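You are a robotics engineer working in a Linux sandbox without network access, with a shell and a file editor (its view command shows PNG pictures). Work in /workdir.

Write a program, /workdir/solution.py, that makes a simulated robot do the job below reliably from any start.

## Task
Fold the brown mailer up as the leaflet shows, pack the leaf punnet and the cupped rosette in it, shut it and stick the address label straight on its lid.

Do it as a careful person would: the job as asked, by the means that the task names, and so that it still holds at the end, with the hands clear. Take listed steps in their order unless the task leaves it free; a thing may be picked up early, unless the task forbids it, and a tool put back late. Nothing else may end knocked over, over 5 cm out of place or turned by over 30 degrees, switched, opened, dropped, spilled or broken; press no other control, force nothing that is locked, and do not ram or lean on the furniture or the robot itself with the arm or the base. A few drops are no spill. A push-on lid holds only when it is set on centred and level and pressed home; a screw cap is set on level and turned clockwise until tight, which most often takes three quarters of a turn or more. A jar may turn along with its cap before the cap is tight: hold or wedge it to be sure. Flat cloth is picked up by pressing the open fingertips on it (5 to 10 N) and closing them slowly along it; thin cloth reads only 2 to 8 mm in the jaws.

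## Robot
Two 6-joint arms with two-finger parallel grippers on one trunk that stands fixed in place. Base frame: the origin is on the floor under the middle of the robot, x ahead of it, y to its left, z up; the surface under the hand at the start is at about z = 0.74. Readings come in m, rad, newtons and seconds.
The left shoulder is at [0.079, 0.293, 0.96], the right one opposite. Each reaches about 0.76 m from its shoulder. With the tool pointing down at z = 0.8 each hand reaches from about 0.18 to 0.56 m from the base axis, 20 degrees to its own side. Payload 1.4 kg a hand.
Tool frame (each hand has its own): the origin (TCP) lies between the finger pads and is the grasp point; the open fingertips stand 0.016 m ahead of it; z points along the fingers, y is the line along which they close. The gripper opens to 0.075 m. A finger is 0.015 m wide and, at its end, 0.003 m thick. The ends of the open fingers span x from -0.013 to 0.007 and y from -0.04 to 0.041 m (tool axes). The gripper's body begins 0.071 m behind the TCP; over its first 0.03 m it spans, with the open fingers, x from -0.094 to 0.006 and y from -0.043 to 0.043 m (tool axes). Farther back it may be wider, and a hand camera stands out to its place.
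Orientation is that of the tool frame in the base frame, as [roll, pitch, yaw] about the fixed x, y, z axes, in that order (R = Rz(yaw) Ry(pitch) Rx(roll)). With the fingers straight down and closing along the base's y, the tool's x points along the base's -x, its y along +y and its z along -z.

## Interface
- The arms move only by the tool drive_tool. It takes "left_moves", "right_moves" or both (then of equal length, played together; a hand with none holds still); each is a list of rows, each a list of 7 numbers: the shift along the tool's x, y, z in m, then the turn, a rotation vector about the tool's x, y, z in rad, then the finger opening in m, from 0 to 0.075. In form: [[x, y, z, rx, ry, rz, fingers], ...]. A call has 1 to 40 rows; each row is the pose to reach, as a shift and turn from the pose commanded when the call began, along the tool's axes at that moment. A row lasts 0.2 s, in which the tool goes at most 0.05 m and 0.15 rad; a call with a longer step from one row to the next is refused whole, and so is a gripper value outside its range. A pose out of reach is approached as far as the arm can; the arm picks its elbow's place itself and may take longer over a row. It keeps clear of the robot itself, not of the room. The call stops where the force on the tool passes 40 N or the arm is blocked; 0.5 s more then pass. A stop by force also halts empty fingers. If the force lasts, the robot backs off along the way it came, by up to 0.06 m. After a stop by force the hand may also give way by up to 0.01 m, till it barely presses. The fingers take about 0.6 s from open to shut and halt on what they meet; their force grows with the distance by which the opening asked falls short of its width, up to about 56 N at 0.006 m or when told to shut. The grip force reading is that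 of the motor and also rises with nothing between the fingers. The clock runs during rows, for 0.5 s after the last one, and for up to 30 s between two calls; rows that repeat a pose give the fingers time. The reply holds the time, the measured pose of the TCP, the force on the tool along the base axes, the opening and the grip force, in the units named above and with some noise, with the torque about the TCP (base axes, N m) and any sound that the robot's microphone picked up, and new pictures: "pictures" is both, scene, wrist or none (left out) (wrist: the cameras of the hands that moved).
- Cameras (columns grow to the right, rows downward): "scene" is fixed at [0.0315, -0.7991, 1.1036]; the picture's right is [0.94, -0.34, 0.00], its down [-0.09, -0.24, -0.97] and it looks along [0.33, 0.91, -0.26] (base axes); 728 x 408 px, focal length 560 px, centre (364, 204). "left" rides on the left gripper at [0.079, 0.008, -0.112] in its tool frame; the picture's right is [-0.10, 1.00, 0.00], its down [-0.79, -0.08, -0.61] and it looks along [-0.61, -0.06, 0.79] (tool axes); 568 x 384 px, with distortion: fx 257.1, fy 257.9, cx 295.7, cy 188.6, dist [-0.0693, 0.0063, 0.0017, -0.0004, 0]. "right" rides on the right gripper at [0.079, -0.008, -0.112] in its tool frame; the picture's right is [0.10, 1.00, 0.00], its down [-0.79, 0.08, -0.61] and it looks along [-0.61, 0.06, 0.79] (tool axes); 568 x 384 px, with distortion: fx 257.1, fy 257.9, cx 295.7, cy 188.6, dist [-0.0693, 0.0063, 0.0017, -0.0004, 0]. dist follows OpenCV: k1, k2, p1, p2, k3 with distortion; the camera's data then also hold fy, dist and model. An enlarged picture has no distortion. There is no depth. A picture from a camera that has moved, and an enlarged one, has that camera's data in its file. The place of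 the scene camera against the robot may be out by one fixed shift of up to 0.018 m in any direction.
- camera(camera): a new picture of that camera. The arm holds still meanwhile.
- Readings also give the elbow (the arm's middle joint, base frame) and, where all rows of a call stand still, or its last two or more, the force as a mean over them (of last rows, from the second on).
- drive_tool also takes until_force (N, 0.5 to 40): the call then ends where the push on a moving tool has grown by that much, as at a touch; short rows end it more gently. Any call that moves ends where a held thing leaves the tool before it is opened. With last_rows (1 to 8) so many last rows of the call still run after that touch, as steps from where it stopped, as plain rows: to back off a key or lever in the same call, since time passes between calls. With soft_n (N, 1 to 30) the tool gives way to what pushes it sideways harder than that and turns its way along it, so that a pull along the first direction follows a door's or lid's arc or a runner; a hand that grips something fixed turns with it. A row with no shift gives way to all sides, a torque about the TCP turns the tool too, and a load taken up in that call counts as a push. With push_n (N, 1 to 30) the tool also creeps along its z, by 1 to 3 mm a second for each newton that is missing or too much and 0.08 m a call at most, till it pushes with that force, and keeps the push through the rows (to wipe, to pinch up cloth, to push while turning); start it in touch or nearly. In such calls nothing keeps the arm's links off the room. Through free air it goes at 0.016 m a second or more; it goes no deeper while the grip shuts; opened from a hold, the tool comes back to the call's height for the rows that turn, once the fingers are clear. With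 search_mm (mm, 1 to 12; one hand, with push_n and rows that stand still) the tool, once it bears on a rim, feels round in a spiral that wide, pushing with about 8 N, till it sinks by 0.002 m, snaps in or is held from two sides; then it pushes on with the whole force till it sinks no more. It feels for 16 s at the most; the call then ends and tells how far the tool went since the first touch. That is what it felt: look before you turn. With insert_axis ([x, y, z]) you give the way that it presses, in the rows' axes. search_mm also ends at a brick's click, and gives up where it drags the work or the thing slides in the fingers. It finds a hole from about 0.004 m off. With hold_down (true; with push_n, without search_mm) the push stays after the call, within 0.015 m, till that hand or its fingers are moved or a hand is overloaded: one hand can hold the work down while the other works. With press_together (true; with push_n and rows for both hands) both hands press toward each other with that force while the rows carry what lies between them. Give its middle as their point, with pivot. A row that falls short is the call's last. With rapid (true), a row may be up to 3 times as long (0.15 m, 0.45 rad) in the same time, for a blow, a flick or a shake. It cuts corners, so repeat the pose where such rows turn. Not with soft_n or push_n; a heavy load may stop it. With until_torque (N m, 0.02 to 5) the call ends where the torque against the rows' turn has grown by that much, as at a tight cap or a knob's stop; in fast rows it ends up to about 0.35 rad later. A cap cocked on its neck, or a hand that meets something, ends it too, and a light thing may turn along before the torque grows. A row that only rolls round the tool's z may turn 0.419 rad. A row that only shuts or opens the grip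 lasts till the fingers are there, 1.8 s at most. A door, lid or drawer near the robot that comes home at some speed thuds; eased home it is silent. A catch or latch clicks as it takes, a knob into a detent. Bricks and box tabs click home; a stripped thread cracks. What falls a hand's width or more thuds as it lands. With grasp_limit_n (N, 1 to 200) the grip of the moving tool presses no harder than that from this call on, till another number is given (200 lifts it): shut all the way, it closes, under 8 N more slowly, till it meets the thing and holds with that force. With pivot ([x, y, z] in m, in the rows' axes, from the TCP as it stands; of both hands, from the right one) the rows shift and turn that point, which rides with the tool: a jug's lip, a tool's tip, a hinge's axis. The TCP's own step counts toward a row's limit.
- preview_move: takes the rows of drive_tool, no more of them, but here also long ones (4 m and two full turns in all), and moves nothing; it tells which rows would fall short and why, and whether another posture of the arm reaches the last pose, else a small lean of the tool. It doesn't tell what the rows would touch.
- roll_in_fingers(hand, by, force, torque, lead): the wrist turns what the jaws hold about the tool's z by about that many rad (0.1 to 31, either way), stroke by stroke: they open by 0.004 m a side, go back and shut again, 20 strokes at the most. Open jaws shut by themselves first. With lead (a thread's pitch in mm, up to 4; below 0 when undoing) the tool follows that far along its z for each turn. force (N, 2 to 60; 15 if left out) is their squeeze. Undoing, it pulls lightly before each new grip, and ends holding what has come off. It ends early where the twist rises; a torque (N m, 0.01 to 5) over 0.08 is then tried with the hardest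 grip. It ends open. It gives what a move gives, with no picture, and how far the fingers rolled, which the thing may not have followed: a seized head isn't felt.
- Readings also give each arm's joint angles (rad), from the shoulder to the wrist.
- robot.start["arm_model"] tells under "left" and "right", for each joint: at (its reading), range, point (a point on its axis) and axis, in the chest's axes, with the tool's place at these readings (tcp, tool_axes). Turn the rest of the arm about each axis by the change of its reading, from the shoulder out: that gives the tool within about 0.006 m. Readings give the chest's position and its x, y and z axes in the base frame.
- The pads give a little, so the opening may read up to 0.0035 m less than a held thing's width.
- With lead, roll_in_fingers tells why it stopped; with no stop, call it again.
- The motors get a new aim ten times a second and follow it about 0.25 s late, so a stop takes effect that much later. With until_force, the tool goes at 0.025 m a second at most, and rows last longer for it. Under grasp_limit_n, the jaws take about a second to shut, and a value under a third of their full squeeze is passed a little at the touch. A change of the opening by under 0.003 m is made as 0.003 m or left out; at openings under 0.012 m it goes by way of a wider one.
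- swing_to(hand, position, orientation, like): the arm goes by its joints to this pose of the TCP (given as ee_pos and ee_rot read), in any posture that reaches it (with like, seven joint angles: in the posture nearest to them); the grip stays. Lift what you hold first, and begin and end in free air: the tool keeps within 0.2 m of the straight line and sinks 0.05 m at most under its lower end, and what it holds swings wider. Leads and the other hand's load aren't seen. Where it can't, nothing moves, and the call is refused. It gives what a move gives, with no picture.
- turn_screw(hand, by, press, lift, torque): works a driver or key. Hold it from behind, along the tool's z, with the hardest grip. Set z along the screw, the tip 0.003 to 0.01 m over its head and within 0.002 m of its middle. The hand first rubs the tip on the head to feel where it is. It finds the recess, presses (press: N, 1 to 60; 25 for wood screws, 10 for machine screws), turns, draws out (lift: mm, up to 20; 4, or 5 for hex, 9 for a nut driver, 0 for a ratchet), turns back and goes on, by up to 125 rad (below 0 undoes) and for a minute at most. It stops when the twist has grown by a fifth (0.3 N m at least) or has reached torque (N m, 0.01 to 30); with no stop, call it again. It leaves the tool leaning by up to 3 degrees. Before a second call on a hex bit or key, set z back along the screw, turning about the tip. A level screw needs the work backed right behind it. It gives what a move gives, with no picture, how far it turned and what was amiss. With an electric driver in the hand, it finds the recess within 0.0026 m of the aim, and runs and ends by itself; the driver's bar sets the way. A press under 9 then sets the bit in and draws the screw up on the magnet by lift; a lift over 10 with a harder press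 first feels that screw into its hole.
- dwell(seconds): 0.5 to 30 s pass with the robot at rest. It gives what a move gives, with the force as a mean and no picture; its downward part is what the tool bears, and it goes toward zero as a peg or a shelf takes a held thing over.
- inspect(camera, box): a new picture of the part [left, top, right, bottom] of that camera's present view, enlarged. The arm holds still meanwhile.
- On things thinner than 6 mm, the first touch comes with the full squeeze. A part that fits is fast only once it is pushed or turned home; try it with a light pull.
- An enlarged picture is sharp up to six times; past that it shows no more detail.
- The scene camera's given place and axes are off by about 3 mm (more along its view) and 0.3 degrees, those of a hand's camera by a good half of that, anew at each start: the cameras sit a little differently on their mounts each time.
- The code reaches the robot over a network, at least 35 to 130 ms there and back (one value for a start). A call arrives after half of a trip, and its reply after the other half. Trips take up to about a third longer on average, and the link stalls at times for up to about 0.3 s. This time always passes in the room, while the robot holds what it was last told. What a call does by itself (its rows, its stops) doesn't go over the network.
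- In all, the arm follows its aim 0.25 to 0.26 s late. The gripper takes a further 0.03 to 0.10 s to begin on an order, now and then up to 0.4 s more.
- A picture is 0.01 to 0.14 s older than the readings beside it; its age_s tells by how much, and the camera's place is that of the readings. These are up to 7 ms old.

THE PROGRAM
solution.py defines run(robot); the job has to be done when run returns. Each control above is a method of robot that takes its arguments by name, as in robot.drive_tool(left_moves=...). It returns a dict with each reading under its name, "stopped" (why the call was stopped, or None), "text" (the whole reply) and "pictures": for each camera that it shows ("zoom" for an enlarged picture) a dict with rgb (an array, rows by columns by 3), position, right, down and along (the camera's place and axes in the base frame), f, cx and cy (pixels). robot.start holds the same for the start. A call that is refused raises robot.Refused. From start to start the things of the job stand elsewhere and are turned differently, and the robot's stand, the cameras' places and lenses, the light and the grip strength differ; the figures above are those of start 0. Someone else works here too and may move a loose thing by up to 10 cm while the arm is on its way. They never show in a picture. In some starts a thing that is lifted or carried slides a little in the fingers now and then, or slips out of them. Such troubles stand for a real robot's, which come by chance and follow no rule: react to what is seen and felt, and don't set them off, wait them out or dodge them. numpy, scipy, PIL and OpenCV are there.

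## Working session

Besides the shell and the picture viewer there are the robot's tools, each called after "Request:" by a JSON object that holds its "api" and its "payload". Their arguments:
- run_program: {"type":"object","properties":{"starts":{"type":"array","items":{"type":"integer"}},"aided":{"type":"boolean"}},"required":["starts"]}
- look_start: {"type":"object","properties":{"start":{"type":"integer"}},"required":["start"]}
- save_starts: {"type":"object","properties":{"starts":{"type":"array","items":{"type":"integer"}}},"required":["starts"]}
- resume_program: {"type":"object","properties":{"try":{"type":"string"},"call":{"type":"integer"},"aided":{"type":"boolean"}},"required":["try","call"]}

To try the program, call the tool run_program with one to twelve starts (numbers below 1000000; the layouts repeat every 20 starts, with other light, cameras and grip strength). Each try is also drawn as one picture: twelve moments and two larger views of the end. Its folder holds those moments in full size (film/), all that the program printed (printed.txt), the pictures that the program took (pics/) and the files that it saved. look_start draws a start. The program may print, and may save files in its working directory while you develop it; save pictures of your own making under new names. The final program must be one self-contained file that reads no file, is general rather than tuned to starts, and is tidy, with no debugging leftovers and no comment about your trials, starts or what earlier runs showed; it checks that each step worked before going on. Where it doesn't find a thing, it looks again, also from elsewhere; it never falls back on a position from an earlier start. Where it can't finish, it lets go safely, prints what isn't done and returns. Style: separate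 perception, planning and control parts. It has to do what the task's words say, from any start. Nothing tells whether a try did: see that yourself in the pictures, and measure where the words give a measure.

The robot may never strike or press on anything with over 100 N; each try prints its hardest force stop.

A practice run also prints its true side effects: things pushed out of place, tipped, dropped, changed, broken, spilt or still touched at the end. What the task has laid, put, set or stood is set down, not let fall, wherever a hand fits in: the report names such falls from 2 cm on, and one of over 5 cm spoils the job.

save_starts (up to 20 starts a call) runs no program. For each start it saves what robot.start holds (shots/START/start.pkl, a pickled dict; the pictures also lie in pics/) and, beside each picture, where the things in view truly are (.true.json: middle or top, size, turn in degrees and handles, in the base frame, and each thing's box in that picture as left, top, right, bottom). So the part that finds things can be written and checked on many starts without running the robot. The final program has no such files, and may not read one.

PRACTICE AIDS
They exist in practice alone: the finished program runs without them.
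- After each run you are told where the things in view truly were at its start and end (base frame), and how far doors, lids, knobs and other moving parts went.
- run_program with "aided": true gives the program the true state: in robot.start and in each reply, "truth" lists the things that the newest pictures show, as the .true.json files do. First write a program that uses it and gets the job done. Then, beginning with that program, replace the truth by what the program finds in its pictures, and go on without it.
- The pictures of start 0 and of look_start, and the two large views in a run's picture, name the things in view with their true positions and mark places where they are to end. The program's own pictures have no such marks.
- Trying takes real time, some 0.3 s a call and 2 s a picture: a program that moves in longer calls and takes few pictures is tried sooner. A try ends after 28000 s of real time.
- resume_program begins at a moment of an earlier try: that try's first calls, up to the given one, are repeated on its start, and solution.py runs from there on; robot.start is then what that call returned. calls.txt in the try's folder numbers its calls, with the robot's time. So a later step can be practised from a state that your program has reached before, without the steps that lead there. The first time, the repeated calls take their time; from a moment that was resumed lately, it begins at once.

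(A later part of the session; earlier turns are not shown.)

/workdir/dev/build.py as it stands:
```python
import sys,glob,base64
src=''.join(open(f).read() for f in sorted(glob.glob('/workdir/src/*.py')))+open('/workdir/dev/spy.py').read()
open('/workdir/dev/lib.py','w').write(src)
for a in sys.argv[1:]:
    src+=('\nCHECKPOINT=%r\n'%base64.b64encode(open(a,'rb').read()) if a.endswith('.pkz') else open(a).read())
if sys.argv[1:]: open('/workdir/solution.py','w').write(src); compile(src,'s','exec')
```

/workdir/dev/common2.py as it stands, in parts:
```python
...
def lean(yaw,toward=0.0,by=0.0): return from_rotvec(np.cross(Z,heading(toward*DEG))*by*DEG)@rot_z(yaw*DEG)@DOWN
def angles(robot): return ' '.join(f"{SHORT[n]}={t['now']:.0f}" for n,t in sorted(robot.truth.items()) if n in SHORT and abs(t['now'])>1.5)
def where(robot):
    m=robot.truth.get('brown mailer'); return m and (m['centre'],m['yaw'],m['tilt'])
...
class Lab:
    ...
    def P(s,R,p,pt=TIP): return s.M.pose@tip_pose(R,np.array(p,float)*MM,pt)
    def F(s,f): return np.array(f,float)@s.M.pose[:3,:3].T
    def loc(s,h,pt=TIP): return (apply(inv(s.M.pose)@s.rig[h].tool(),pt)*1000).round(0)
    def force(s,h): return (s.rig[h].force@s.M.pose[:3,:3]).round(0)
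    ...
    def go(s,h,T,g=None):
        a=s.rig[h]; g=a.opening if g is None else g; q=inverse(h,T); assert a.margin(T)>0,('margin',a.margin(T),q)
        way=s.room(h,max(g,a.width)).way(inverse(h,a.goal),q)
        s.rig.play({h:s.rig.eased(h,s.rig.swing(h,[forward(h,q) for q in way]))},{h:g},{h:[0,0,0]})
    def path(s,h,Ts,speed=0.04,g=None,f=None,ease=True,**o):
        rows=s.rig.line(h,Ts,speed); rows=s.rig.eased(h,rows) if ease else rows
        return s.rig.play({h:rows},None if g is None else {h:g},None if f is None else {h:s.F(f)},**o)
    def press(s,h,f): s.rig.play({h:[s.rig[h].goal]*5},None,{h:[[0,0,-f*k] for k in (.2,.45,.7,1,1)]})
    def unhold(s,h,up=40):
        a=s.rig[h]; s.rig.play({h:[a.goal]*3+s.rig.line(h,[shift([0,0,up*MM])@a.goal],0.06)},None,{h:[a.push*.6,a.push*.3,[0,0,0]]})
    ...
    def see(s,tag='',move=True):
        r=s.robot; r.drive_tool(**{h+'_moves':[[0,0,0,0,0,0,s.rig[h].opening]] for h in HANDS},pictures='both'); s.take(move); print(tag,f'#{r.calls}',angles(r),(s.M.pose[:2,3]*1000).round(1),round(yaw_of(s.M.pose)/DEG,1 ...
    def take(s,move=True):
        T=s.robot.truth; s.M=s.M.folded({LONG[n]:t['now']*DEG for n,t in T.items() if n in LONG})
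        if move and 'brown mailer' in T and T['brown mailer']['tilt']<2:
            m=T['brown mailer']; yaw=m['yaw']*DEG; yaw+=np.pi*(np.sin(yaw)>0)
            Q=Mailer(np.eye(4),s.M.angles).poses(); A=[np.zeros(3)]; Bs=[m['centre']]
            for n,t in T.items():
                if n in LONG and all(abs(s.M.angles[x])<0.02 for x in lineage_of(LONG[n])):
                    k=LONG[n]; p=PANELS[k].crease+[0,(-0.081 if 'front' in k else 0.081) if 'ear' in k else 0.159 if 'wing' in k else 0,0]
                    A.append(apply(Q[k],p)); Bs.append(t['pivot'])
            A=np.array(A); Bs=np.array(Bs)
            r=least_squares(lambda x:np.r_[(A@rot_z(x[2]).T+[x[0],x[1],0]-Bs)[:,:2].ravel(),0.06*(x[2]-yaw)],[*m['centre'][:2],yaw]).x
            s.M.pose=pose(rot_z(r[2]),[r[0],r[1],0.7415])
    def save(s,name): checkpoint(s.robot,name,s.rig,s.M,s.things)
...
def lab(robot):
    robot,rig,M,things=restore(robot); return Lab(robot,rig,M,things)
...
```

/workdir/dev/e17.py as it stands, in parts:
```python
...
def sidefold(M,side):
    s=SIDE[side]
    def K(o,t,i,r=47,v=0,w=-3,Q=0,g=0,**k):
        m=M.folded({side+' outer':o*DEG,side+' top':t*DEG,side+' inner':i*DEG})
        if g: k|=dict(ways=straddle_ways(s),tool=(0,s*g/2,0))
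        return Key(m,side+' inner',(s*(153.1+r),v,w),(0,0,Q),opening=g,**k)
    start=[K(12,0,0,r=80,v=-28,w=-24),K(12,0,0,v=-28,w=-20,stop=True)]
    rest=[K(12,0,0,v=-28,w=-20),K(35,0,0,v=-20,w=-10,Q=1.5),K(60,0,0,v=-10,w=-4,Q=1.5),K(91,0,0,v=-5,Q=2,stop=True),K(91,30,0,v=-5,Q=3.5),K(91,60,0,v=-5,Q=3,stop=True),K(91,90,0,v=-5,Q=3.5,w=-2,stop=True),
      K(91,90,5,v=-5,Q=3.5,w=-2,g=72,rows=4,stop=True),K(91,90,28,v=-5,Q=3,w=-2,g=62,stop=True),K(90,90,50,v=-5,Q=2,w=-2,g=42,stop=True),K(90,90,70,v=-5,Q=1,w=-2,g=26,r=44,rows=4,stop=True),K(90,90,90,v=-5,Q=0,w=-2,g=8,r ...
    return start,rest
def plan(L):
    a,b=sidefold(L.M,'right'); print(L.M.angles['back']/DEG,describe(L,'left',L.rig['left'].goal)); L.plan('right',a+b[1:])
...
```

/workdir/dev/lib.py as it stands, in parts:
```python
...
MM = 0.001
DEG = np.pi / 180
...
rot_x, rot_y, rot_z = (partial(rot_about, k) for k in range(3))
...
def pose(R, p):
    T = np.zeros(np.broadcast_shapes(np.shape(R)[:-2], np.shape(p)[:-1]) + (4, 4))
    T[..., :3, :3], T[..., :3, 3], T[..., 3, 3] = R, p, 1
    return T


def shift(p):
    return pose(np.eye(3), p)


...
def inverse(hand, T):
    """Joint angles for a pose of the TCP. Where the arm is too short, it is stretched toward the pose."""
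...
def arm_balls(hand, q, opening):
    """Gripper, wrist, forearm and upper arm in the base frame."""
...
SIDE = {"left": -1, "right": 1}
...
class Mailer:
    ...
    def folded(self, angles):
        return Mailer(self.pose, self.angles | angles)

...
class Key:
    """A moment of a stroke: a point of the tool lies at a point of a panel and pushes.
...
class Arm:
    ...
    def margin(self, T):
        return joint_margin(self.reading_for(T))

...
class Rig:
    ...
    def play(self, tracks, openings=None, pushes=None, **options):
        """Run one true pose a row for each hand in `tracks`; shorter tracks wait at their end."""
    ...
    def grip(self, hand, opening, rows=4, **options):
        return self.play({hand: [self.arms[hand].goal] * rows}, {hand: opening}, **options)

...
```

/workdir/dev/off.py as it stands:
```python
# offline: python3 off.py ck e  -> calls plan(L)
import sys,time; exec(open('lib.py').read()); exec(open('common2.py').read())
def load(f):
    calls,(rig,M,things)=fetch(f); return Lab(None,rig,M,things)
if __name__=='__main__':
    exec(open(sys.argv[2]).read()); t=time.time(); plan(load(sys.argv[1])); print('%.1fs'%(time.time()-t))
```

Request:
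{"api": "resume_program", "payload": {"try": "037_start1", "call": 159, "aided": true}}

```text
start 1: the program ran to its end; ended at 409 s after 10 calls; force stops 0; side effects: post box front is still touched; post box right inner is still touched; post box lid is still touched; picture: runs/038_start1/film.png
truly, at the start (base frame, m): brown mailer middle [0.282, -0.097, 0.741], turned -84.0 degrees; leaf punnet middle [0.357, 0.23, 0.76], turned -59.0 degrees; brown mailer inside top [0.286, -0.096, 0.743], turned -84.0 degrees; cupped rosette middle [0.442, 0.282, 0.763], turned -59.0 degrees; address label middle [0.419, -0.427, 0.815], turned -106.0 degrees; brown mailer right back ear middle [0.371, -0.189, 0.741], turned to 0.0 degrees (shut 90.0, open 0.0); brown mailer right outer wall middle [0.294, -0.211, 0.741], turned to -0.0 degrees (shut 90.0, open 0.0); brown mailer left inner wall middle [0.264, 0.086, 0.741], turned to -0.0 degrees (shut 90.0, open 0.0); brown mailer right wall top middle [0.298, -0.246, 0.741], turned to -0.0 degrees (shut 90.0, open 0.0); brown mailer left wall top middle [0.267, 0.052, 0.741], turned to -0.0 degrees (shut 90.0, open 0.0); brown mailer back wall middle [0.363, -0.088, 0.741], turned to -0.0 degrees (shut 90.0, open 0.0); brown mailer right inner wall middle [0.301, -0.28, 0.741], turned to -0.0 degrees (shut 90.0, open 0.0); brown mailer right lid wing middle [0.45, -0.175, 0.741], turned to 0.0 degrees (shut 90.0, open 0.0); brown mailer left outer wall middle [0.271, 0.018, 0.741], turned to -0.0 degrees (shut 90.0, open 0.0); brown mailer left back ear middle [0.351, 0.012, 0.741], turned to 0.0 degrees (shut 90.0, open 0.0); brown mailer right front ear middle [0.214, -0.206, 0.741],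 turned to -0.0 degrees (shut 90.0, open 0.0)
truly, at the end (base frame, m): brown mailer middle [0.376, -0.08, 0.741], turned -75.0 degrees; brown mailer inside top [0.379, -0.079, 0.743], turned -75.0 degrees; cupped rosette middle [0.443, 0.282, 0.763], turned -59.0 degrees; address label middle [0.419, -0.427, 0.815], turned -106.0 degrees; brown mailer right inner wall middle [0.395, -0.151, 0.777], turned to 111.2 degrees (shut 90.0, open 0.0); brown mailer right outer wall middle [0.398, -0.161, 0.773], turned to 89.7 degrees (shut 90.0, open 0.0); brown mailer right wall top middle [0.397, -0.158, 0.806], turned to 61.7 degrees (shut 90.0, open 0.0); brown mailer right front ear middle [0.37, -0.165, 0.772], turned to 89.4 degrees (shut 90.0, open 0.0); brown mailer right back ear middle [0.443, -0.144, 0.778], turned to 89.7 degrees (shut 90.0, open 0.0); brown mailer front wall middle [0.328, -0.093, 0.773], turned to 89.2 degrees (shut 90.0, open 0.0); brown mailer left front ear middle [0.301, 0.005, 0.771], turned to -1.5 degrees (shut 90.0, open 0.0); brown mailer back wall middle [0.44, -0.062, 0.768], turned to 55.6 degrees (shut 90.0, open 0.0); brown mailer left outer wall middle [0.345, 0.031, 0.742], turned to 0.8 degrees (shut 90.0, open 0.0); brown mailer right lid wing middle [0.509, -0.142, 0.831], turned to -1.4 degrees (shut 90.0, open 0.0); brown mailer left wall top middle [0.336, 0.065, 0.742], turned to 1.2 degrees (shut 90.0, open 0.0); brown mailer left back ear middle [0.414, 0.035, 0.765], turned to -3.7 degrees (shut 90.0, open 0.0)
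truly, parts that move: brown mailer right back ear turns from 90 (shut) to 0 (open) degrees: 0 at the start, 0 to 90.6 on the way, 89.7 at the end; brown mailer right outer wall turns from 90 (shut) to 0 (open) degrees: -0 at the start, -0 to 90.4 on the way, 89.7 at the end; brown mailer left inner wall turns from 90 (shut) to 0 (open) degrees: -0 at the start, -0 to -0 on the way, -0 at the end; brown mailer right wall top turns from 90 (shut) to 0 (open) degrees: -0 at the start, -0 to 72.4 on the way, 61.7 at the end; brown mailer left wall top turns from 90 (shut) to 0 (open) degrees: -0 at the start, -0 to 1.3 on the way, 1.2 at the end; brown mailer back wall turns from 90 (shut) to 0 (open) degrees: -0 at the start, -0 to 56.7 on the way, 55.6 at the end; brown mailer right inner wall turns from 90 (shut) to 0 (open) degrees: -0 at the start, -0 to 111.5 on the way, 111.2 at the end; brown mailer right lid wing turns from 90 (shut) to 0 (open) degrees: 0 at the start, -6.7 to 1.4 on the way, -1.4 at the end
low #161 B=55 F=89 L=-3 rbe=90 rfe=89 ri=103 ro=89 rt=66 [375.6 -79.8] -74.6 0
[63.  2. 15.] [-2. -5.  2.]
f3 #163 B=55 F=89 lbe=-4 rbe=90 rfe=89 ri=110 ro=90 rt=66 [375.6 -79.8] -74.6 0
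[70.  3. 15.] [-6.  3.  1.]
f5 #165 B=55 F=89 lbe=-4 rbe=90 rfe=89 ri=111 ro=90 rt=65 [375.8 -79.8] -74.7 0
[70.  2. 15.] [-7.  2. -0.]
f8 #167 B=55 F=89 lbe=-4 rbe=90 rfe=89 ri=111 ro=90 rt=65 [375.8 -80. ] -74.7 0
[70.  2. 15.] [-10.   1.  -0.]
  !! 168 None ['right hand out of reach, approached as far as the arm can: row 2 (row 2: the arm would meet the other arm; short by 0.005 m and 0.017 rad)']
off #169 B=56 F=89 lbe=-4 rbe=90 rfe=89 ri=111 ro=90 rt=62 [375.8 -80. ] -74.7 0
```

```bash
cd /workdir && cat > dev/e18.py <<'E'
def run(robot):
    L=lab(robot); A=L.rig['right']; R=L.M.pose[:3,:3].T@A.goal[:3,:3]
    R1=rot_y(-8*DEG)@R
    L.path('right',[L.P(R1,(60,5,14))],g=0,f=(2,0,0))
    L.path('right',[L.P(R1,(72,5,14))],g=0,f=(5,0,0)); L.see('f5'); print(L.loc('right'),L.force('right'))
    L.path('right',[L.P(R,(62,5,20)),L.P(R,(60,5,85))],g=0,f=(0,0,0)); L.see('off'); L.save('off')
    L.path('right',[L.P(R,(80,10,85)),L.P(R,(80,10,66))],g=0,f=(0,0,0)); L.see('on'); 
    for f in (5,10,20):
        L.press('right',f); L.see('p%d'%f); print(L.loc('right'),L.force('right'))
    L.unhold('right'); L.see('end')
E
python3 dev/build.py runs/037_start1/ck_side.pkz dev/common2.py dev/e18.py; tail -22 runs/038_start1/log.txt | cut -c1-200
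```

```text
left_ee_pos: [0.3134, -0.0552, 0.7935]
left_ee_rot: [-3.082, 0.335, 1.875]
left_contact_force: [-0.5, -0.4, 19.9]
left_mean force: [-0.22, -0.32, 20.09]
left_moment: [0.02, -0.13, 0.0]
left_grip_width: 0.0025
left_grip_force: 54.3
left_joint angles: [0.92, 0.689, 0.0, 1.653, 0.503, 1.403, -0.332]
left_elbow: [0.174, 0.1499, 1.164]
right_ee_pos: [0.4003, -0.1316, 0.7742]
right_ee_rot: [-2.913, 0.038, -2.862]
right_contact_force: [-0.1, 0.4, -1.9]
right_mean force: [-0.33, 0.17, -1.94]
right_moment: [0.03, -0.04, 0.01]
right_grip_width: 0.0
right_grip_force: 40.3
right_joint angles: [0.531, 0.808, 0.0, 1.55, 0.806, 1.801, 0.258]
right_elbow: [0.242, -0.1931, 1.1419]
left joints allow a turn about the tool's z of: [1.745, -2.443]
right joints allow a turn about the tool's z of: [0.0, -0.698]
chest position: [-0.0001, 0.0, 0.96]
chest axes: [[1.0, 0.0, 0.0002], [0.0, 1.0, -0.0001], [-0.0002, 0.0001, 1.0]]
```

Request:
{"api": "resume_program", "payload": {"try": "037_start1", "call": 159, "aided": true}}

```text
start 1: the program ran to its end; ended at 419 s after 15 calls; force stops 0; side effects: post box front is still touched; picture: runs/039_start1/film.png
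truly, at the start (base frame, m): brown mailer middle [0.282, -0.097, 0.741], turned -84.0 degrees; leaf punnet middle [0.357, 0.23, 0.76], turned -59.0 degrees; brown mailer inside top [0.286, -0.096, 0.743], turned -84.0 degrees; cupped rosette middle [0.442, 0.282, 0.763], turned -59.0 degrees; address label middle [0.419, -0.427, 0.815], turned -106.0 degrees; brown mailer right back ear middle [0.371, -0.189, 0.741], turned to 0.0 degrees (shut 90.0, open 0.0); brown mailer right outer wall middle [0.294, -0.211, 0.741], turned to -0.0 degrees (shut 90.0, open 0.0); brown mailer left inner wall middle [0.264, 0.086, 0.741], turned to -0.0 degrees (shut 90.0, open 0.0); brown mailer right wall top middle [0.298, -0.246, 0.741], turned to -0.0 degrees (shut 90.0, open 0.0); brown mailer left wall top middle [0.267, 0.052, 0.741], turned to -0.0 degrees (shut 90.0, open 0.0); brown mailer back wall middle [0.363, -0.088, 0.741], turned to -0.0 degrees (shut 90.0, open 0.0); brown mailer right inner wall middle [0.301, -0.28, 0.741], turned to -0.0 degrees (shut 90.0, open 0.0); brown mailer right lid wing middle [0.45, -0.175, 0.741], turned to 0.0 degrees (shut 90.0, open 0.0); brown mailer left outer wall middle [0.271, 0.018, 0.741], turned to -0.0 degrees (shut 90.0, open 0.0); brown mailer left back ear middle [0.351, 0.012, 0.741], turned to 0.0 degrees (shut 90.0, open 0.0); brown mailer right front ear middle [0.214, -0.206, 0.741], turned to -0.0 degrees (shut 90.0, open 0.0)
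truly, at the end (base frame, m): brown mailer middle [0.376, -0.08, 0.741], turned -75.0 degrees; leaf punnet middle [0.357, 0.231, 0.76], turned -59.0 degrees; brown mailer inside top [0.379, -0.079, 0.743], turned -75.0 degrees; cupped rosette middle [0.443, 0.282, 0.763], turned -59.0 degrees; address label middle [0.419, -0.427, 0.815], turned -106.0 degrees; brown mailer front wall middle [0.328, -0.093, 0.773], turned to 89.3 degrees (shut 90.0, open 0.0); brown mailer right inner wall middle [0.405, -0.187, 0.809], turned to 60.5 degrees (shut 90.0, open 0.0); brown mailer left front ear middle [0.301, 0.004, 0.771], turned to -1.5 degrees (shut 90.0, open 0.0); brown mailer right back ear middle [0.445, -0.15, 0.778], turned to 73.0 degrees (shut 90.0, open 0.0); brown mailer right wall top middle [0.411, -0.208, 0.785], turned to 37.3 degrees (shut 90.0, open 0.0); brown mailer right front ear middle [0.37, -0.165, 0.772], turned to 88.4 degrees (shut 90.0, open 0.0); brown mailer right outer wall middle [0.404, -0.184, 0.762], turned to 39.2 degrees (shut 90.0, open 0.0); brown mailer right lid wing middle [0.509, -0.142, 0.832], turned to -1.4 degrees (shut 90.0, open 0.0); brown mailer left outer wall middle [0.345, 0.031, 0.742], turned to 0.7 degrees (shut 90.0, open 0.0); brown mailer back wall middle [0.44, -0.063, 0.768], turned to 56.0 degrees (shut 90.0, open 0.0); brown mailer lid middle [0.484, -0.051, 0.832], turned to -1.8 degrees (shut 90.0, open 0.0)
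truly, parts that move: brown mailer right back ear turns from 90 (shut) to 0 (open) degrees: 0 at the start, 0 to 89.7 on the way, 73 at the end; brown mailer right outer wall turns from 90 (shut) to 0 (open) degrees: -0 at the start, -0 to 89.6 on the way, 39.2 at the end; brown mailer left inner wall turns from 90 (shut) to 0 (open) degrees: -0 at the start, -0 to -0 on the way, -0 at the end; brown mailer right wall top turns from 90 (shut) to 0 (open) degrees: -0 at the start, -0 to 69.2 on the way, 37.3 at the end; brown mailer left wall top turns from 90 (shut) to 0 (open) degrees: -0 at the start, -0 to 1.2 on the way, 1.2 at the end; brown mailer back wall turns from 90 (shut) to 0 (open) degrees: -0 at the start, -0 to 56 on the way, 56 at the end; brown mailer right inner wall turns from 90 (shut) to 0 (open) degrees: -0 at the start, -0 to 107.4 on the way, 60.5 at the end; brown mailer right lid wing turns from 90 (shut) to 0 (open) degrees: 0 at the start, -1.4 to 0 on the way, -1.4 at the end
f5 #162 B=55 F=89 lbe=-4 rbe=90 rfe=89 ri=107 ro=90 rt=66 [375.8 -80. ] -74.7 0
[68.  1. 13.] [-10.   4.  -1.]
off #164 B=56 F=89 L=-2 rbe=79 rfe=88 ri=61 ro=51 rt=38 [375.8 -80. ] -74.7 0
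checkpoint off call 164
on #166 B=56 F=89 L=-2 rbe=79 rfe=88 ri=61 ro=39 rt=38 [375.8 -80. ] -74.7 0
p5 #168 B=56 F=89 L=-2 rbe=79 rfe=88 ri=61 ro=38 rt=38 [375.8 -80. ] -74.7 0
[77.  8. 55.] [-0.  1.  1.]
p10 #170 B=56 F=89 L=-2 rbe=79 rfe=88 ri=65 ro=35 rt=39 [375.8 -80. ] -74.7 0
[77.  9. 46.] [1. 0. 2.]
p20 #172 B=56 F=89 L=-2 rbe=73 rfe=88 ri=73 ro=26 rt=43 [375.8 -80. ] -74.7 0
[77.  8. 28.] [-1.  1.  2.]
end #174 B=56 F=89 L=-2 rbe=73 rfe=88 ri=60 ro=39 rt=37 [375.8 -80. ] -74.7 0
```

```bash
cd /workdir && python3 - <<'E'
s=open('dev/e17.py').read()
i=s.index("    rest=["); j=s.index("    return start,rest")
s=s[:i]+'''    rest=[K(12,0,0,v=-28,w=-20),K(35,0,0,v=-20,w=-10,Q=1.5),K(60,0,0,v=-10,w=-4,Q=1.5),K(91,0,0,v=-5,Q=2),K(91,30,0,v=-5,Q=3.5,g=1),K(91,50,10,v=-5,Q=3,g=66,rows=5,stop=True),K(91,70,25,v=-5,Q=3,w=-2,g=66,stop=True),
      K(91,72,50,v=-5,Q=3,w=-2,g=56,stop=True),K(90,75,70,v=-5,Q=2,w=-2,g=42,stop=True),K(90,80,85,v=-5,Q=1,w=-2,g=26,r=46,rows=4,stop=True),K(90,90,90,v=-5,Q=0,w=-2,g=14,r=46,rows=5,stop=True)]
'''+s[j:s.index("def run")]+'''def run(robot):
    L=lab(robot); a,b=sidefold(L.M,'right'); S=L.plan('right',b); S.rows=S.rows[3:]
    L.run(S,False); L.save('side')
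    for g in (10,6,0):
        L.rig.grip('right',g*MM); L.see('g%d'%g); print(L.loc('right'),L.force('right'),L.rig['right'].width,L.rig.reply['right_grip_force'])
    L.rig.grip('right',0.03); L.see('open'); L.save('open')
'''
open('dev/e17.py','w').write(s)
E
python3 dev/build.py runs/037_start1/ck_under.pkz dev/common2.py dev/e17.py
```

```text
(no output)
```

Request:
{"api": "resume_program", "payload": {"try": "037_start1", "call": 150, "aided": true}}

```text
start 1: the program ran to its end; ended at 404 s after 14 calls; force stops 0; side effects: post box front is still touched; post box right inner is still touched; picture: runs/040_start1/film.png
truly, at the start (base frame, m): brown mailer middle [0.282, -0.097, 0.741], turned -84.0 degrees; leaf punnet middle [0.357, 0.23, 0.76], turned -59.0 degrees; brown mailer inside top [0.286, -0.096, 0.743], turned -84.0 degrees; cupped rosette middle [0.442, 0.282, 0.763], turned -59.0 degrees; address label middle [0.419, -0.427, 0.815], turned -106.0 degrees; brown mailer right back ear middle [0.371, -0.189, 0.741], turned to 0.0 degrees (shut 90.0, open 0.0); brown mailer right outer wall middle [0.294, -0.211, 0.741], turned to -0.0 degrees (shut 90.0, open 0.0); brown mailer left inner wall middle [0.264, 0.086, 0.741], turned to -0.0 degrees (shut 90.0, open 0.0); brown mailer right wall top middle [0.298, -0.246, 0.741], turned to -0.0 degrees (shut 90.0, open 0.0); brown mailer left wall top middle [0.267, 0.052, 0.741], turned to -0.0 degrees (shut 90.0, open 0.0); brown mailer back wall middle [0.363, -0.088, 0.741], turned to -0.0 degrees (shut 90.0, open 0.0); brown mailer right inner wall middle [0.301, -0.28, 0.741], turned to -0.0 degrees (shut 90.0, open 0.0); brown mailer right lid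 wing middle [0.45, -0.175, 0.741], turned to 0.0 degrees (shut 90.0, open 0.0); brown mailer left outer wall middle [0.271, 0.018, 0.741], turned to -0.0 degrees (shut 90.0, open 0.0); brown mailer left back ear middle [0.351, 0.012, 0.741], turned to 0.0 degrees (shut 90.0, open 0.0); brown mailer right front ear middle [0.214, -0.206, 0.741], turned to -0.0 degrees (shut 90.0, open 0.0)
truly, at the end (base frame, m): brown mailer middle [0.375, -0.079, 0.741], turned -75.0 degrees; brown mailer inside top [0.379, -0.078, 0.743], turned -75.0 degrees; cupped rosette middle [0.443, 0.282, 0.763], turned -59.0 degrees; address label middle [0.419, -0.427, 0.815], turned -106.0 degrees; brown mailer right wall top middle [0.396, -0.155, 0.805], turned to 87.0 degrees (shut 90.0, open 0.0); brown mailer right inner wall middle [0.387, -0.123, 0.799], turned to 12.9 degrees (shut 90.0, open 0.0); brown mailer front wall middle [0.328, -0.092, 0.773], turned to 89.2 degrees (shut 90.0, open 0.0); brown mailer right outer wall middle [0.397, -0.159, 0.773], turned to 90.8 degrees (shut 90.0, open 0.0); brown mailer right front ear middle [0.368, -0.16, 0.772], turned to 100.7 degrees (shut 90.0, open 0.0); brown mailer right back ear middle [0.439, -0.137, 0.777], turned to 109.9 degrees (shut 90.0, open 0.0); brown mailer left front ear middle [0.3, 0.005, 0.771], turned to -1.5 degrees (shut 90.0, open 0.0); brown mailer right lid wing middle [0.498, -0.144, 0.839], turned to 1.4 degrees (shut 90.0, open 0.0); brown mailer left outer wall middle [0.345, 0.032, 0.742], turned to 0.8 degrees (shut 90.0, open 0.0); brown mailer back wall middle [0.437, -0.062, 0.769], turned to 61.5 degrees (shut 90.0, open 0.0); brown mailer lid middle [0.473, -0.052, 0.839], turned to 0.6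 degrees (shut 90.0, open 0.0); brown mailer left wall top middle [0.335, 0.065, 0.742], turned to 1.2 degrees (shut 90.0, open 0.0)
truly, parts that move: brown mailer right back ear turns from 90 (shut) to 0 (open) degrees: 0 at the start, 0 to 109.9 on the way, 109.9 at the end; brown mailer right outer wall turns from 90 (shut) to 0 (open) degrees: -0 at the start, -0 to 90.8 on the way, 90.8 at the end; brown mailer left inner wall turns from 90 (shut) to 0 (open) degrees: -0 at the start, -0 to -0 on the way, -0 at the end; brown mailer right wall top turns from 90 (shut) to 0 (open) degrees: -0 at the start, -0 to 94.1 on the way, 87 at the end; brown mailer left wall top turns from 90 (shut) to 0 (open) degrees: -0 at the start, -0 to 1.3 on the way, 1.2 at the end; brown mailer back wall turns from 90 (shut) to 0 (open) degrees: -0 at the start, -0 to 61.5 on the way, 61.5 at the end; brown mailer right inner wall turns from 90 (shut) to 0 (open) degrees: -0 at the start, -0.2 to 20.8 on the way, 12.9 at the end; brown mailer right lid wing turns from 90 (shut) to 0 (open) degrees: 0 at the start, 0 to 1.4 on the way, 1.4 at the end
 plan 34.2 50 rows (90,7,30) (75,355,39) (84,2,33) (88,44,16) (89,13,12) (90,325,0) {'right outer': 1.1, 'right top': 2.7, 'right inner': 4.2, 'right back ear': 0.9, 'right wing': 0.6, 'feeder': 4.4, 'other arm': 5.7}
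   [28. -4. 90.] [37. -5. 93.] [-2. -0.  3.] 67 B=56 F=89 rbe=91 rfe=91 ri=13 ro=83 rt=65 ([0.375, -0.079, 0.741], -75.0, 0)
   [26. -2. 79.] [29. -5. 62.] [ 1.  3. 12.] 66 B=56 F=89 rbe=91 rfe=91 ri=9 ro=82 rt=79 ([0.375, -0.079, 0.741], -75.0, 0)
   [46. -4. 69.] [35. -5. 41.] [ 1.  2. 15.] 56 B=57 F=89 rbe=86 rfe=91 ri=14 ro=70 rt=88 ([0.375, -0.079, 0.741], -75.0, 0)
   [59. -5. 66.] [48. -5. 27.] [ 2.  3. 19.] 43 B=57 F=89 lbe=-4 rbe=81 rfe=91 ri=17 ro=69 rt=87 ([0.375, -0.079, 0.741], -75.0, 0)
   [71. -5. 63.] [63. -5. 20.] [ 3. -3. 25.] 28 B=58 F=89 lbe=-4 rbe=87 rfe=91 ri=21 ro=74 rt=84 ([0.375, -0.079, 0.741], -75.0, 0)
   [73. -5. 63.] [75. -5. 17.] [ 1. -2. 26.] 16 B=58 F=89 rbe=97 rfe=91 ri=12 ro=82 rt=88 ([0.375, -0.079, 0.741], -75.0, 0)
checkpoint side call 156
g10 #158 B=58 F=89 rbe=98 rfe=91 ri=7 ro=84 rt=90 [375.1 -79.2] -74.6 0
[80. -4. 63.] [ 2. -3. 25.] 0.0109 7.7
g6 #160 B=59 F=89 rbe=99 rfe=91 ri=3 ro=85 rt=93 [375.4 -79.2] -74.5 0
[80. -5. 63.] [ 1. -3. 25.] 0.0074 8.5
g0 #162 B=60 F=89 rbe=102 rfe=91 ro=87 rt=94 [375.4 -79.2] -74.5 0
[81. -5. 63.] [ 0. -0. 25.] 0.0 37.7
open #164 B=62 F=89 rbe=110 rfe=101 ri=13 ro=91 rt=87 [375.4 -79.2] -74.5 0
checkpoint open call 164
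```

```bash
cd /workdir && cat > dev/e18.py <<'E'
def run(robot):
    L=lab(robot); A=L.rig['right']; B=L.rig['left']; R=L.M.pose[:3,:3].T@A.goal[:3,:3]
    R1=rot_y(-8*DEG)@R
    L.path('right',[L.P(R1,(60,5,14))],g=0,f=(2,0,0))
    T=L.P(R1,(72,5,12))
    for f in (6,10,14,18,24):
        L.rig.play({'right':[T]*4,'left':[B.goal]*4},None,{'right':L.F((f,0,0)),'left':L.F((-f*.6,0,-22))},pictures='both'); L.take(); print(f,angles(robot),L.loc('right'),L.force('right'),where(robot))
    L.rig.play({'right':[T]*4,'left':[B.goal]*4},None,{'right':L.F((0,0,0)),'left':L.F((0,0,-20))},pictures='both')
    L.path('right',[L.P(R,(62,5,20)),L.P(R,(60,5,85))],g=0,f=(0,0,0)); L.see('off'); L.save('off')
E
python3 dev/build.py runs/037_start1/ck_side.pkz dev/common2.py dev/e18.py
```

```text
(no output)
```

Request:
{"api": "resume_program", "payload": {"try": "037_start1", "call": 159, "aided": true}}

```text
start 1: the program crashed; ended at 400 s after 2 calls; force stops 0; side effects: post box front is still touched; post box right inner is still touched; picture: runs/041_start1/film.png
truly, at the start (base frame, m): brown mailer middle [0.282, -0.097, 0.741], turned -84.0 degrees; leaf punnet middle [0.357, 0.23, 0.76], turned -59.0 degrees; brown mailer inside top [0.286, -0.096, 0.743], turned -84.0 degrees; cupped rosette middle [0.442, 0.282, 0.763], turned -59.0 degrees; address label middle [0.419, -0.427, 0.815], turned -106.0 degrees; brown mailer right back ear middle [0.371, -0.189, 0.741], turned to 0.0 degrees (shut 90.0, open 0.0); brown mailer right outer wall middle [0.294, -0.211, 0.741], turned to -0.0 degrees (shut 90.0, open 0.0); brown mailer left inner wall middle [0.264, 0.086, 0.741], turned to -0.0 degrees (shut 90.0, open 0.0); brown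 mailer right wall top middle [0.298, -0.246, 0.741], turned to -0.0 degrees (shut 90.0, open 0.0); brown mailer left wall top middle [0.267, 0.052, 0.741], turned to -0.0 degrees (shut 90.0, open 0.0); brown mailer back wall middle [0.363, -0.088, 0.741], turned to -0.0 degrees (shut 90.0, open 0.0); brown mailer right inner wall middle [0.301, -0.28, 0.741], turned to -0.0 degrees (shut 90.0, open 0.0); brown mailer right lid wing middle [0.45, -0.175, 0.741], turned to 0.0 degrees (shut 90.0, open 0.0); brown mailer left outer wall middle [0.271, 0.018, 0.741], turned to -0.0 degrees (shut 90.0, open 0.0); brown mailer left back ear middle [0.351, 0.012, 0.741], turned to 0.0 degrees (shut 90.0, open 0.0); brown mailer right front ear middle [0.214, -0.206, 0.741], turned to -0.0 degrees (shut 90.0, open 0.0)
truly, at the end (base frame, m): brown mailer middle [0.375, -0.08, 0.741], turned -75.0 degrees; brown mailer inside top [0.379, -0.079, 0.743], turned -75.0 degrees; cupped rosette middle [0.443, 0.282, 0.763], turned -59.0 degrees; address label middle [0.419, -0.427, 0.815], turned -106.0 degrees; brown mailer right inner wall middle [0.395, -0.151, 0.777], turned to 107.1 degrees (shut 90.0, open 0.0); brown mailer right outer wall middle [0.398, -0.16, 0.773], turned to 89.5 degrees (shut 90.0, open 0.0); brown mailer right front ear middle [0.37, -0.164, 0.772], turned to 89.4 degrees (shut 90.0, open 0.0); brown mailer right wall top middle [0.397, -0.157, 0.806], turned to 66.1 degrees (shut 90.0, open 0.0); brown mailer front wall middle [0.328, -0.093, 0.773], turned to 89.3 degrees (shut 90.0, open 0.0); brown mailer right back ear middle [0.444, -0.144, 0.778], turned to 89.7 degrees (shut 90.0, open 0.0); brown mailer left front ear middle [0.301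, 0.005, 0.771], turned to -1.5 degrees (shut 90.0, open 0.0); brown mailer back wall middle [0.44, -0.062, 0.767], turned to 55.0 degrees (shut 90.0, open 0.0); brown mailer left outer wall middle [0.345, 0.031, 0.742], turned to 0.8 degrees (shut 90.0, open 0.0); brown mailer right lid wing middle [0.51, -0.141, 0.83], turned to -1.4 degrees (shut 90.0, open 0.0); brown mailer left wall top middle [0.336, 0.065, 0.742], turned to 1.2 degrees (shut 90.0, open 0.0); brown mailer left back ear middle [0.414, 0.036, 0.765], turned to -3.7 degrees (shut 90.0, open 0.0)
truly, parts that move: brown mailer right back ear turns from 90 (shut) to 0 (open) degrees: 0 at the start, 0 to 89.7 on the way, 89.7 at the end; brown mailer right outer wall turns from 90 (shut) to 0 (open) degrees: -0 at the start, -0 to 89.5 on the way, 89.5 at the end; brown mailer left inner wall turns from 90 (shut) to 0 (open) degrees: -0 at the start, -0 to -0 on the way, -0 at the end; brown mailer right wall top turns from 90 (shut) to 0 (open) degrees: -0 at the start, -0 to 69.2 on the way, 66.1 at the end; brown mailer left wall top turns from 90 (shut) to 0 (open) degrees: -0 at the start, -0 to 1.2 on the way, 1.2 at the end; brown mailer back wall turns from 90 (shut) to 0 (open) degrees: -0 at the start, -0 to 55 on the way, 55 at the end; brown mailer right inner wall turns from 90 (shut) to 0 (open) degrees: -0 at the start, -0 to 107.1 on the way, 107.1 at the end; brown mailer right lid wing turns from 90 (shut) to 0 (open) degrees: 0 at the start, -1.4 to 0 on the way, -1.4 at the end
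Traceback (most recent call last):
  File "solution.py", line 1135, in run
    L.rig.play({'right':[T]*4,'left':[B.goal]*4},None,{'right':L.F((f,0,0)),'left':L.F((-f*.6,0,-22))},pictures='both'); L.take(); print(f,angles(robot),L.loc('right'),L.force('right'),where(robot))
                                                                                                                                           ~~~~~~^^^^^^^
  File "solution.py", line 1057, in angles
    def angles(robot): return ' '.join(f"{SHORT[n]}={t['now']:.0f}" for n,t in sorted(robot.truth.items()) if n in SHORT and abs(t['now'])>1.5)
                                                                                      ^^^^^^^^^^^^^^^^^
AttributeError: 'function' object has no attribute 'items'
```

```bash
cd /workdir && sed -i 's/L=lab(robot);/L=lab(robot); robot=L.robot;/' dev/e18.py && python3 dev/build.py runs/037_start1/ck_side.pkz dev/common2.py dev/e18.py
```

```text
(no output)
```

Request:
{"api": "resume_program", "payload": {"try": "037_start1", "call": 159, "aided": true}}

```text
start 1: the program ran to its end; ended at 413 s after 9 calls; force stops 0; side effects: post box front is still touched; picture: runs/042_start1/film.png
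truly, at the start (base frame, m): brown mailer middle [0.282, -0.097, 0.741], turned -84.0 degrees; leaf punnet middle [0.357, 0.23, 0.76], turned -59.0 degrees; brown mailer inside top [0.286, -0.096, 0.743], turned -84.0 degrees; cupped rosette middle [0.442, 0.282, 0.763], turned -59.0 degrees; address label middle [0.419, -0.427, 0.815], turned -106.0 degrees; brown mailer right back ear middle [0.371, -0.189, 0.741], turned to 0.0 degrees (shut 90.0, open 0.0); brown mailer right outer wall middle [0.294, -0.211, 0.741], turned to -0.0 degrees (shut 90.0, open 0.0); brown mailer left inner wall middle [0.264, 0.086, 0.741], turned to -0.0 degrees (shut 90.0, open 0.0); brown mailer right wall top middle [0.298, -0.246, 0.741], turned to -0.0 degrees (shut 90.0, open 0.0); brown mailer left wall top middle [0.267, 0.052, 0.741], turned to -0.0 degrees (shut 90.0, open 0.0); brown mailer back wall middle [0.363, -0.088, 0.741], turned to -0.0 degrees (shut 90.0, open 0.0); brown mailer right inner wall middle [0.301, -0.28, 0.741], turned to -0.0 degrees (shut 90.0, open 0.0); brown mailer right lid wing middle [0.45, -0.175, 0.741], turned to 0.0 degrees (shut 90.0, open 0.0); brown mailer left outer wall middle [0.271, 0.018, 0.741], turned to -0.0 degrees (shut 90.0, open 0.0); brown mailer left back ear middle [0.351, 0.012, 0.741], turned to 0.0 degrees (shut 90.0, open 0.0); brown mailer right front ear middle [0.214, -0.206, 0.741], turned to -0.0 degrees (shut 90.0, open 0.0)
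truly, at the end (base frame, m): brown mailer middle [0.378, -0.089, 0.742], turned -78.0 degrees; brown mailer inside top [0.382, -0.088, 0.743], turned -78.0 degrees; cupped rosette middle [0.443, 0.282, 0.763], turned -59.0 degrees; address label middle [0.419, -0.427, 0.815], turned -106.0 degrees; brown mailer front wall middle [0.329, -0.099, 0.773], turned to 88.4 degrees (shut 90.0, open 0.0); brown mailer right inner wall middle [0.397, -0.182, 0.81], turned to 65.5 degrees (shut 90.0, open 0.0); brown mailer left front ear middle [0.308, 0.0, 0.771], turned to -1.5 degrees (shut 90.0, open 0.0); brown mailer right back ear middle [0.442, -0.162, 0.778], turned to 78.4 degrees (shut 90.0, open 0.0); brown mailer right wall top middle [0.403, -0.21, 0.794], turned to 38.3 degrees (shut 90.0, open 0.0); brown mailer right front ear middle [0.366, -0.174, 0.772], turned to 88.3 degrees (shut 90.0, open 0.0); brown mailer right outer wall middle [0.399, -0.19, 0.766], turned to 51.1 degrees (shut 90.0, open 0.0); brown mailer left outer wall middle [0.354, 0.023, 0.742], turned to 0.7 degrees (shut 90.0, open 0.0); brown mailer back wall middle [0.443, -0.076, 0.768], turned to 55.8 degrees (shut 90.0, open 0.0); brown mailer right lid wing middle [0.507, -0.159, 0.831], turned to -1.4 degrees (shut 90.0, open 0.0); brown mailer lid middle [0.487, -0.066, 0.832], turned to -1.8 degrees (shut 90.0, open 0.0); brown mailer left wall top middle [0.347, 0.057, 0.742], turned to 1.2 degrees (shut 90.0, open 0.0)
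truly, parts that move: brown mailer right back ear turns from 90 (shut) to 0 (open) degrees: 0 at the start, 0 to 89.8 on the way, 78.4 at the end; brown mailer right outer wall turns from 90 (shut) to 0 (open) degrees: -0 at the start, -0 to 89.9 on the way, 51.1 at the end; brown mailer left inner wall turns from 90 (shut) to 0 (open) degrees: -0 at the start, -0 to -0 on the way, -0 at the end; brown mailer right wall top turns from 90 (shut) to 0 (open) degrees: -0 at the start, -0 to 69.2 on the way, 38.3 at the end; brown mailer left wall top turns from 90 (shut) to 0 (open) degrees: -0 at the start, -0 to 1.2 on the way, 1.2 at the end; brown mailer back wall turns from 90 (shut) to 0 (open) degrees: -0 at the start, -0 to 55.8 on the way, 55.8 at the end; brown mailer right inner wall turns from 90 (shut) to 0 (open) degrees: -0 at the start, -0 to 112.6 on the way, 65.5 at the end; brown mailer right lid wing turns from 90 (shut) to 0 (open) degrees: 0 at the start, -1.4 to 0 on the way, -1.4 at the end
6 B=55 F=89 lbe=-4 rbe=90 rfe=89 ri=107 ro=90 rt=66 [67.  1. 13.] [-12.   2.  -0.] ([0.376, -0.08, 0.741], -75.0, 0)
10 B=55 F=89 lbe=-4 rbe=90 rfe=89 ri=108 ro=90 rt=66 [67.  0. 13.] [-15.   1.  -1.] ([0.376, -0.08, 0.741], -75.0, 0)
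14 B=55 F=89 lbe=-4 rbe=90 rfe=89 ri=108 ro=90 rt=65 [67.  1. 13.] [-17.  -0.  -2.] ([0.376, -0.08, 0.741], -75.0, 0)
18 B=55 F=89 lbe=-4 rbe=90 rfe=89 ri=109 ro=90 rt=65 [68.  0. 13.] [-21.   0.  -2.] ([0.376, -0.083, 0.741], -76.0, 0)
  !! 165 stopped in row 4 (left hand): the arm was blocked; the commanded pose is now the measured one []
24 B=56 F=89 lbe=-4 rbe=90 rfe=90 ri=113 ro=90 rt=63 [73.  0. 14.] [-2.  0.  0.] ([0.377, -0.089, 0.742], -78.0, 0)
off #168 B=56 F=88 L=-2 rbe=78 rfe=88 ri=66 ro=51 rt=38 [378.  -89.2] -78.2 0
checkpoint off call 168
```

```bash
cd /workdir && cat > dev/e18.py <<'E'
def rollin(M,side):
    s=SIDE[side]
    def K(o,t,i,r=47,v=0,w=-3,Q=0,**k):
        return Key(M.folded({side+' outer':o*DEG,side+' top':t*DEG,side+' inner':i*DEG}),side+' inner',(s*(153.1+r),v,w),(0,0,Q),**k)
    return [K(51,38,61,r=30,w=-25),K(60,42,61,r=30),K(91,45,61,r=36,Q=2,stop=True),K(91,65,70,r=42,Q=2),K(90,75,80,r=46,Q=2,stop=True),K(90,80,92,r=48,Q=2,stop=True),K(90,85,95,r=50,Q=3,rows=3,stop=True),K(90,85,95,r=50,Q=7,rows=3,stop=True),K(90,85,95,r=50,Q=11,rows=3,stop=True),K(90,85,95,r=45,w=-15),K(90,85,95,r=-20,w=-15)]
def hp(L): return L.P(lean(0,180,42),(-52,-49,33))
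def plan(L):
    T=hp(L); print(L.rig['left'].margin(T)); L.plan('right',rollin(L.M,'right'),arm_balls('left',inverse('left',T),.003))
def run(robot):
    L=lab(robot); robot=L.robot; A=L.rig['right']; B=L.rig['left']
    L.go('right',shift([0,-.03,.03])@A.goal)
    L.path('left',[shift([0,0,.002])@B.goal],g=0.010,f=(0,0,0)); L.path('left',[hp(L)]); L.rig.grip('left',0); L.press('left',20); L.see('regrip'); L.save('regrip')
    L.run(L.plan('right',rollin(L.M,'right'))); L.see('off'); L.save('off')
E
cd dev && python3 off.py ../runs/039_start1/ck_off.pkz e18.py; cd ..; python3 dev/build.py runs/039_start1/ck_off.pkz dev/common2.py dev/e18.py
```

```text
0.8224579408324715
 plan 6.4 39 rows (90,180,0) (90,180,0) (90,180,0) (90,210,23) (90,190,13) (90,190,13) {'other arm': 1.5}
1.2s
```

Request:
{"api": "resume_program", "payload": {"try": "039_start1", "call": 164, "aided": true}}

```text
start 1: the program ran to its end; ended at 433 s after 15 calls; force stops 0; side effects: post box front is still touched; picture: runs/043_start1/film.png
truly, at the start (base frame, m): brown mailer middle [0.282, -0.097, 0.741], turned -84.0 degrees; leaf punnet middle [0.357, 0.23, 0.76], turned -59.0 degrees; brown mailer inside top [0.286, -0.096, 0.743], turned -84.0 degrees; cupped rosette middle [0.442, 0.282, 0.763], turned -59.0 degrees; address label middle [0.419, -0.427, 0.815], turned -106.0 degrees; brown mailer right back ear middle [0.371, -0.189, 0.741], turned to 0.0 degrees (shut 90.0, open 0.0); brown mailer right outer wall middle [0.294, -0.211, 0.741], turned to -0.0 degrees (shut 90.0, open 0.0); brown mailer left inner wall middle [0.264, 0.086, 0.741], turned to -0.0 degrees (shut 90.0, open 0.0); brown mailer right wall top middle [0.298, -0.246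, 0.741], turned to -0.0 degrees (shut 90.0, open 0.0); brown mailer left wall top middle [0.267, 0.052, 0.741], turned to -0.0 degrees (shut 90.0, open 0.0); brown mailer back wall middle [0.363, -0.088, 0.741], turned to -0.0 degrees (shut 90.0, open 0.0); brown mailer right inner wall middle [0.301, -0.28, 0.741], turned to -0.0 degrees (shut 90.0, open 0.0); brown mailer right lid wing middle [0.45, -0.175, 0.741], turned to 0.0 degrees (shut 90.0, open 0.0); brown mailer left outer wall middle [0.271, 0.018, 0.741], turned to -0.0 degrees (shut 90.0, open 0.0); brown mailer left back ear middle [0.351, 0.012, 0.741], turned to 0.0 degrees (shut 90.0, open 0.0); brown mailer right front ear middle [0.214, -0.206, 0.741], turned to -0.0 degrees (shut 90.0, open 0.0)
truly, at the end (base frame, m): brown mailer middle [0.349, -0.032, 0.743], turned -74.0 degrees; leaf punnet middle [0.357, 0.231, 0.76], turned -59.0 degrees; brown mailer inside top [0.353, -0.031, 0.744], turned -74.0 degrees; address label middle [0.419, -0.427, 0.815], turned -106.0 degrees; brown mailer right inner wall middle [0.383, -0.153, 0.8], turned to 60.5 degrees (shut 90.0, open 0.0); brown mailer front wall middle [0.303, -0.045, 0.774], turned to 92.7 degrees (shut 90.0, open 0.0); brown mailer left front ear middle [0.276, 0.053, 0.774], turned to 0.5 degrees (shut 90.0, open 0.0); brown mailer right wall top middle [0.387, -0.168, 0.772], turned to 38.0 degrees (shut 90.0, open 0.0); brown mailer right back ear middle [0.417, -0.101, 0.778], turned to 76.5 degrees (shut 90.0, open 0.0); brown mailer right outer wall middle [0.379, -0.139, 0.755], turned to 26.4 degrees (shut 90.0, open 0.0); brown mailer right front ear middle [0.345, -0.117, 0.77], turned to 88.4 degrees (shut 90.0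, open 0.0); brown mailer left outer wall middle [0.318, 0.079, 0.746], turned to 3.0 degrees (shut 90.0, open 0.0); brown mailer right lid wing middle [0.479, -0.095, 0.834], turned to -1.4 degrees (shut 90.0, open 0.0); brown mailer left wall top middle [0.308, 0.113, 0.749], turned to 4.5 degrees (shut 90.0, open 0.0); brown mailer back wall middle [0.412, -0.014, 0.77], turned to 58.4 degrees (shut 90.0, open 0.0); brown mailer left back ear middle [0.385, 0.083, 0.769], turned to -3.9 degrees (shut 90.0, open 0.0)
truly, parts that move: brown mailer right back ear turns from 90 (shut) to 0 (open) degrees: 0 at the start, 0 to 89.7 on the way, 76.5 at the end; brown mailer right outer wall turns from 90 (shut) to 0 (open) degrees: -0 at the start, -0 to 89.6 on the way, 26.4 at the end; brown mailer left inner wall turns from 90 (shut) to 0 (open) degrees: -0 at the start, -0 to 0.3 on the way, 0.3 at the end; brown mailer right wall top turns from 90 (shut) to 0 (open) degrees: -0 at the start, -0 to 69.2 on the way, 38 at the end; brown mailer left wall top turns from 90 (shut) to 0 (open) degrees: -0 at the start, -0 to 4.5 on the way, 4.5 at the end; brown mailer back wall turns from 90 (shut) to 0 (open) degrees: -0 at the start, -0 to 59.5 on the way, 58.4 at the end; brown mailer right inner wall turns from 90 (shut) to 0 (open) degrees: -0 at the start, -0 to 107.4 on the way, 60.5 at the end; brown mailer right lid wing turns from 90 (shut) to 0 (open) degrees: 0 at the start, -2.6 to 0 on the way, -1.4 at the end
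regrip #170 B=59 F=92 rbe=79 rfe=88 ri=60 ro=49 rt=38 [375.8 -80. ] -74.7 2
checkpoint regrip call 170
 plan 2.0 39 rows (75,190,13) (75,190,13) (75,190,13) (90,210,23) (75,210,23) (75,210,23) {}
   [55. -2. 64.] [42.  0. 60.] [ 3. -3.  5.] 0 B=59 F=92 lo=2 rbe=80 rfe=88 ri=69 ro=54 rt=47 ([0.351, -0.035, 0.744], -75.0, 2)
   [83. -3. 27.] [55.  0. 24.] [ 2. -0.  2.] 0 B=60 F=92 lbe=-4 lo=3 rbe=63 rfe=88 ri=78 rw=-3 ro=7 rt=55 ([0.35, -0.034, 0.744], -75.0, 2)
   [81. -8. 20.] [67.  0. 17.] [0. 2. 2.] 0 B=58 F=93 lbe=-4 lo=3 rbe=76 rfe=88 ri=96 rt=62 ([0.35, -0.034, 0.744], -75.0, 1)
   [93. -4. 17.] [74.  0. 14.] [ 1. -2.  2.] 0 B=58 F=93 lbe=-4 lo=3 rbe=76 rfe=88 ri=82 rt=49 ([0.35, -0.033, 0.744], -75.0, 1)
   [102.  -4.  19.] [74.  0. 14.] [ 0. -2.  1.] 0 B=58 F=93 lbe=-4 lo=3 rbe=76 rfe=88 ri=76 ro=13 rt=48 ([0.35, -0.033, 0.744], -75.0, 1)
   [121.  -8.  24.] [74.  0. 14.] [ 1. -2.  1.] 0 B=58 F=93 lbe=-4 lo=3 rbe=76 rfe=88 ri=67 ro=16 rt=42 ([0.35, -0.033, 0.743], -75.0, 1)
off #179 B=58 F=93 lbe=-4 lo=3 lt=4 rbe=76 rfe=88 ri=60 ro=26 rt=38 [348.8 -31.6] -74.2 1
checkpoint off call 179
```

```bash
cd /workdir && sed -i "s/T\['brown mailer'\]\['tilt'\]<2/T['brown mailer']['tilt']<5/" dev/common2.py && python3 - <<'E'
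s=open('dev/e18.py').read()
s=s[:s.index('def run')]+'''def run(robot):
    L=lab(robot); L.see('start'); print(L.loc('left'))
    L.run(L.plan('right',rollin(L.M,'right'))); L.see('off'); L.save('off')
'''
open('dev/e18.py','w').write(s)
E
python3 dev/build.py runs/043_start1/ck_regrip.pkz dev/common2.py dev/e18.py
```

```text
(no output)
```

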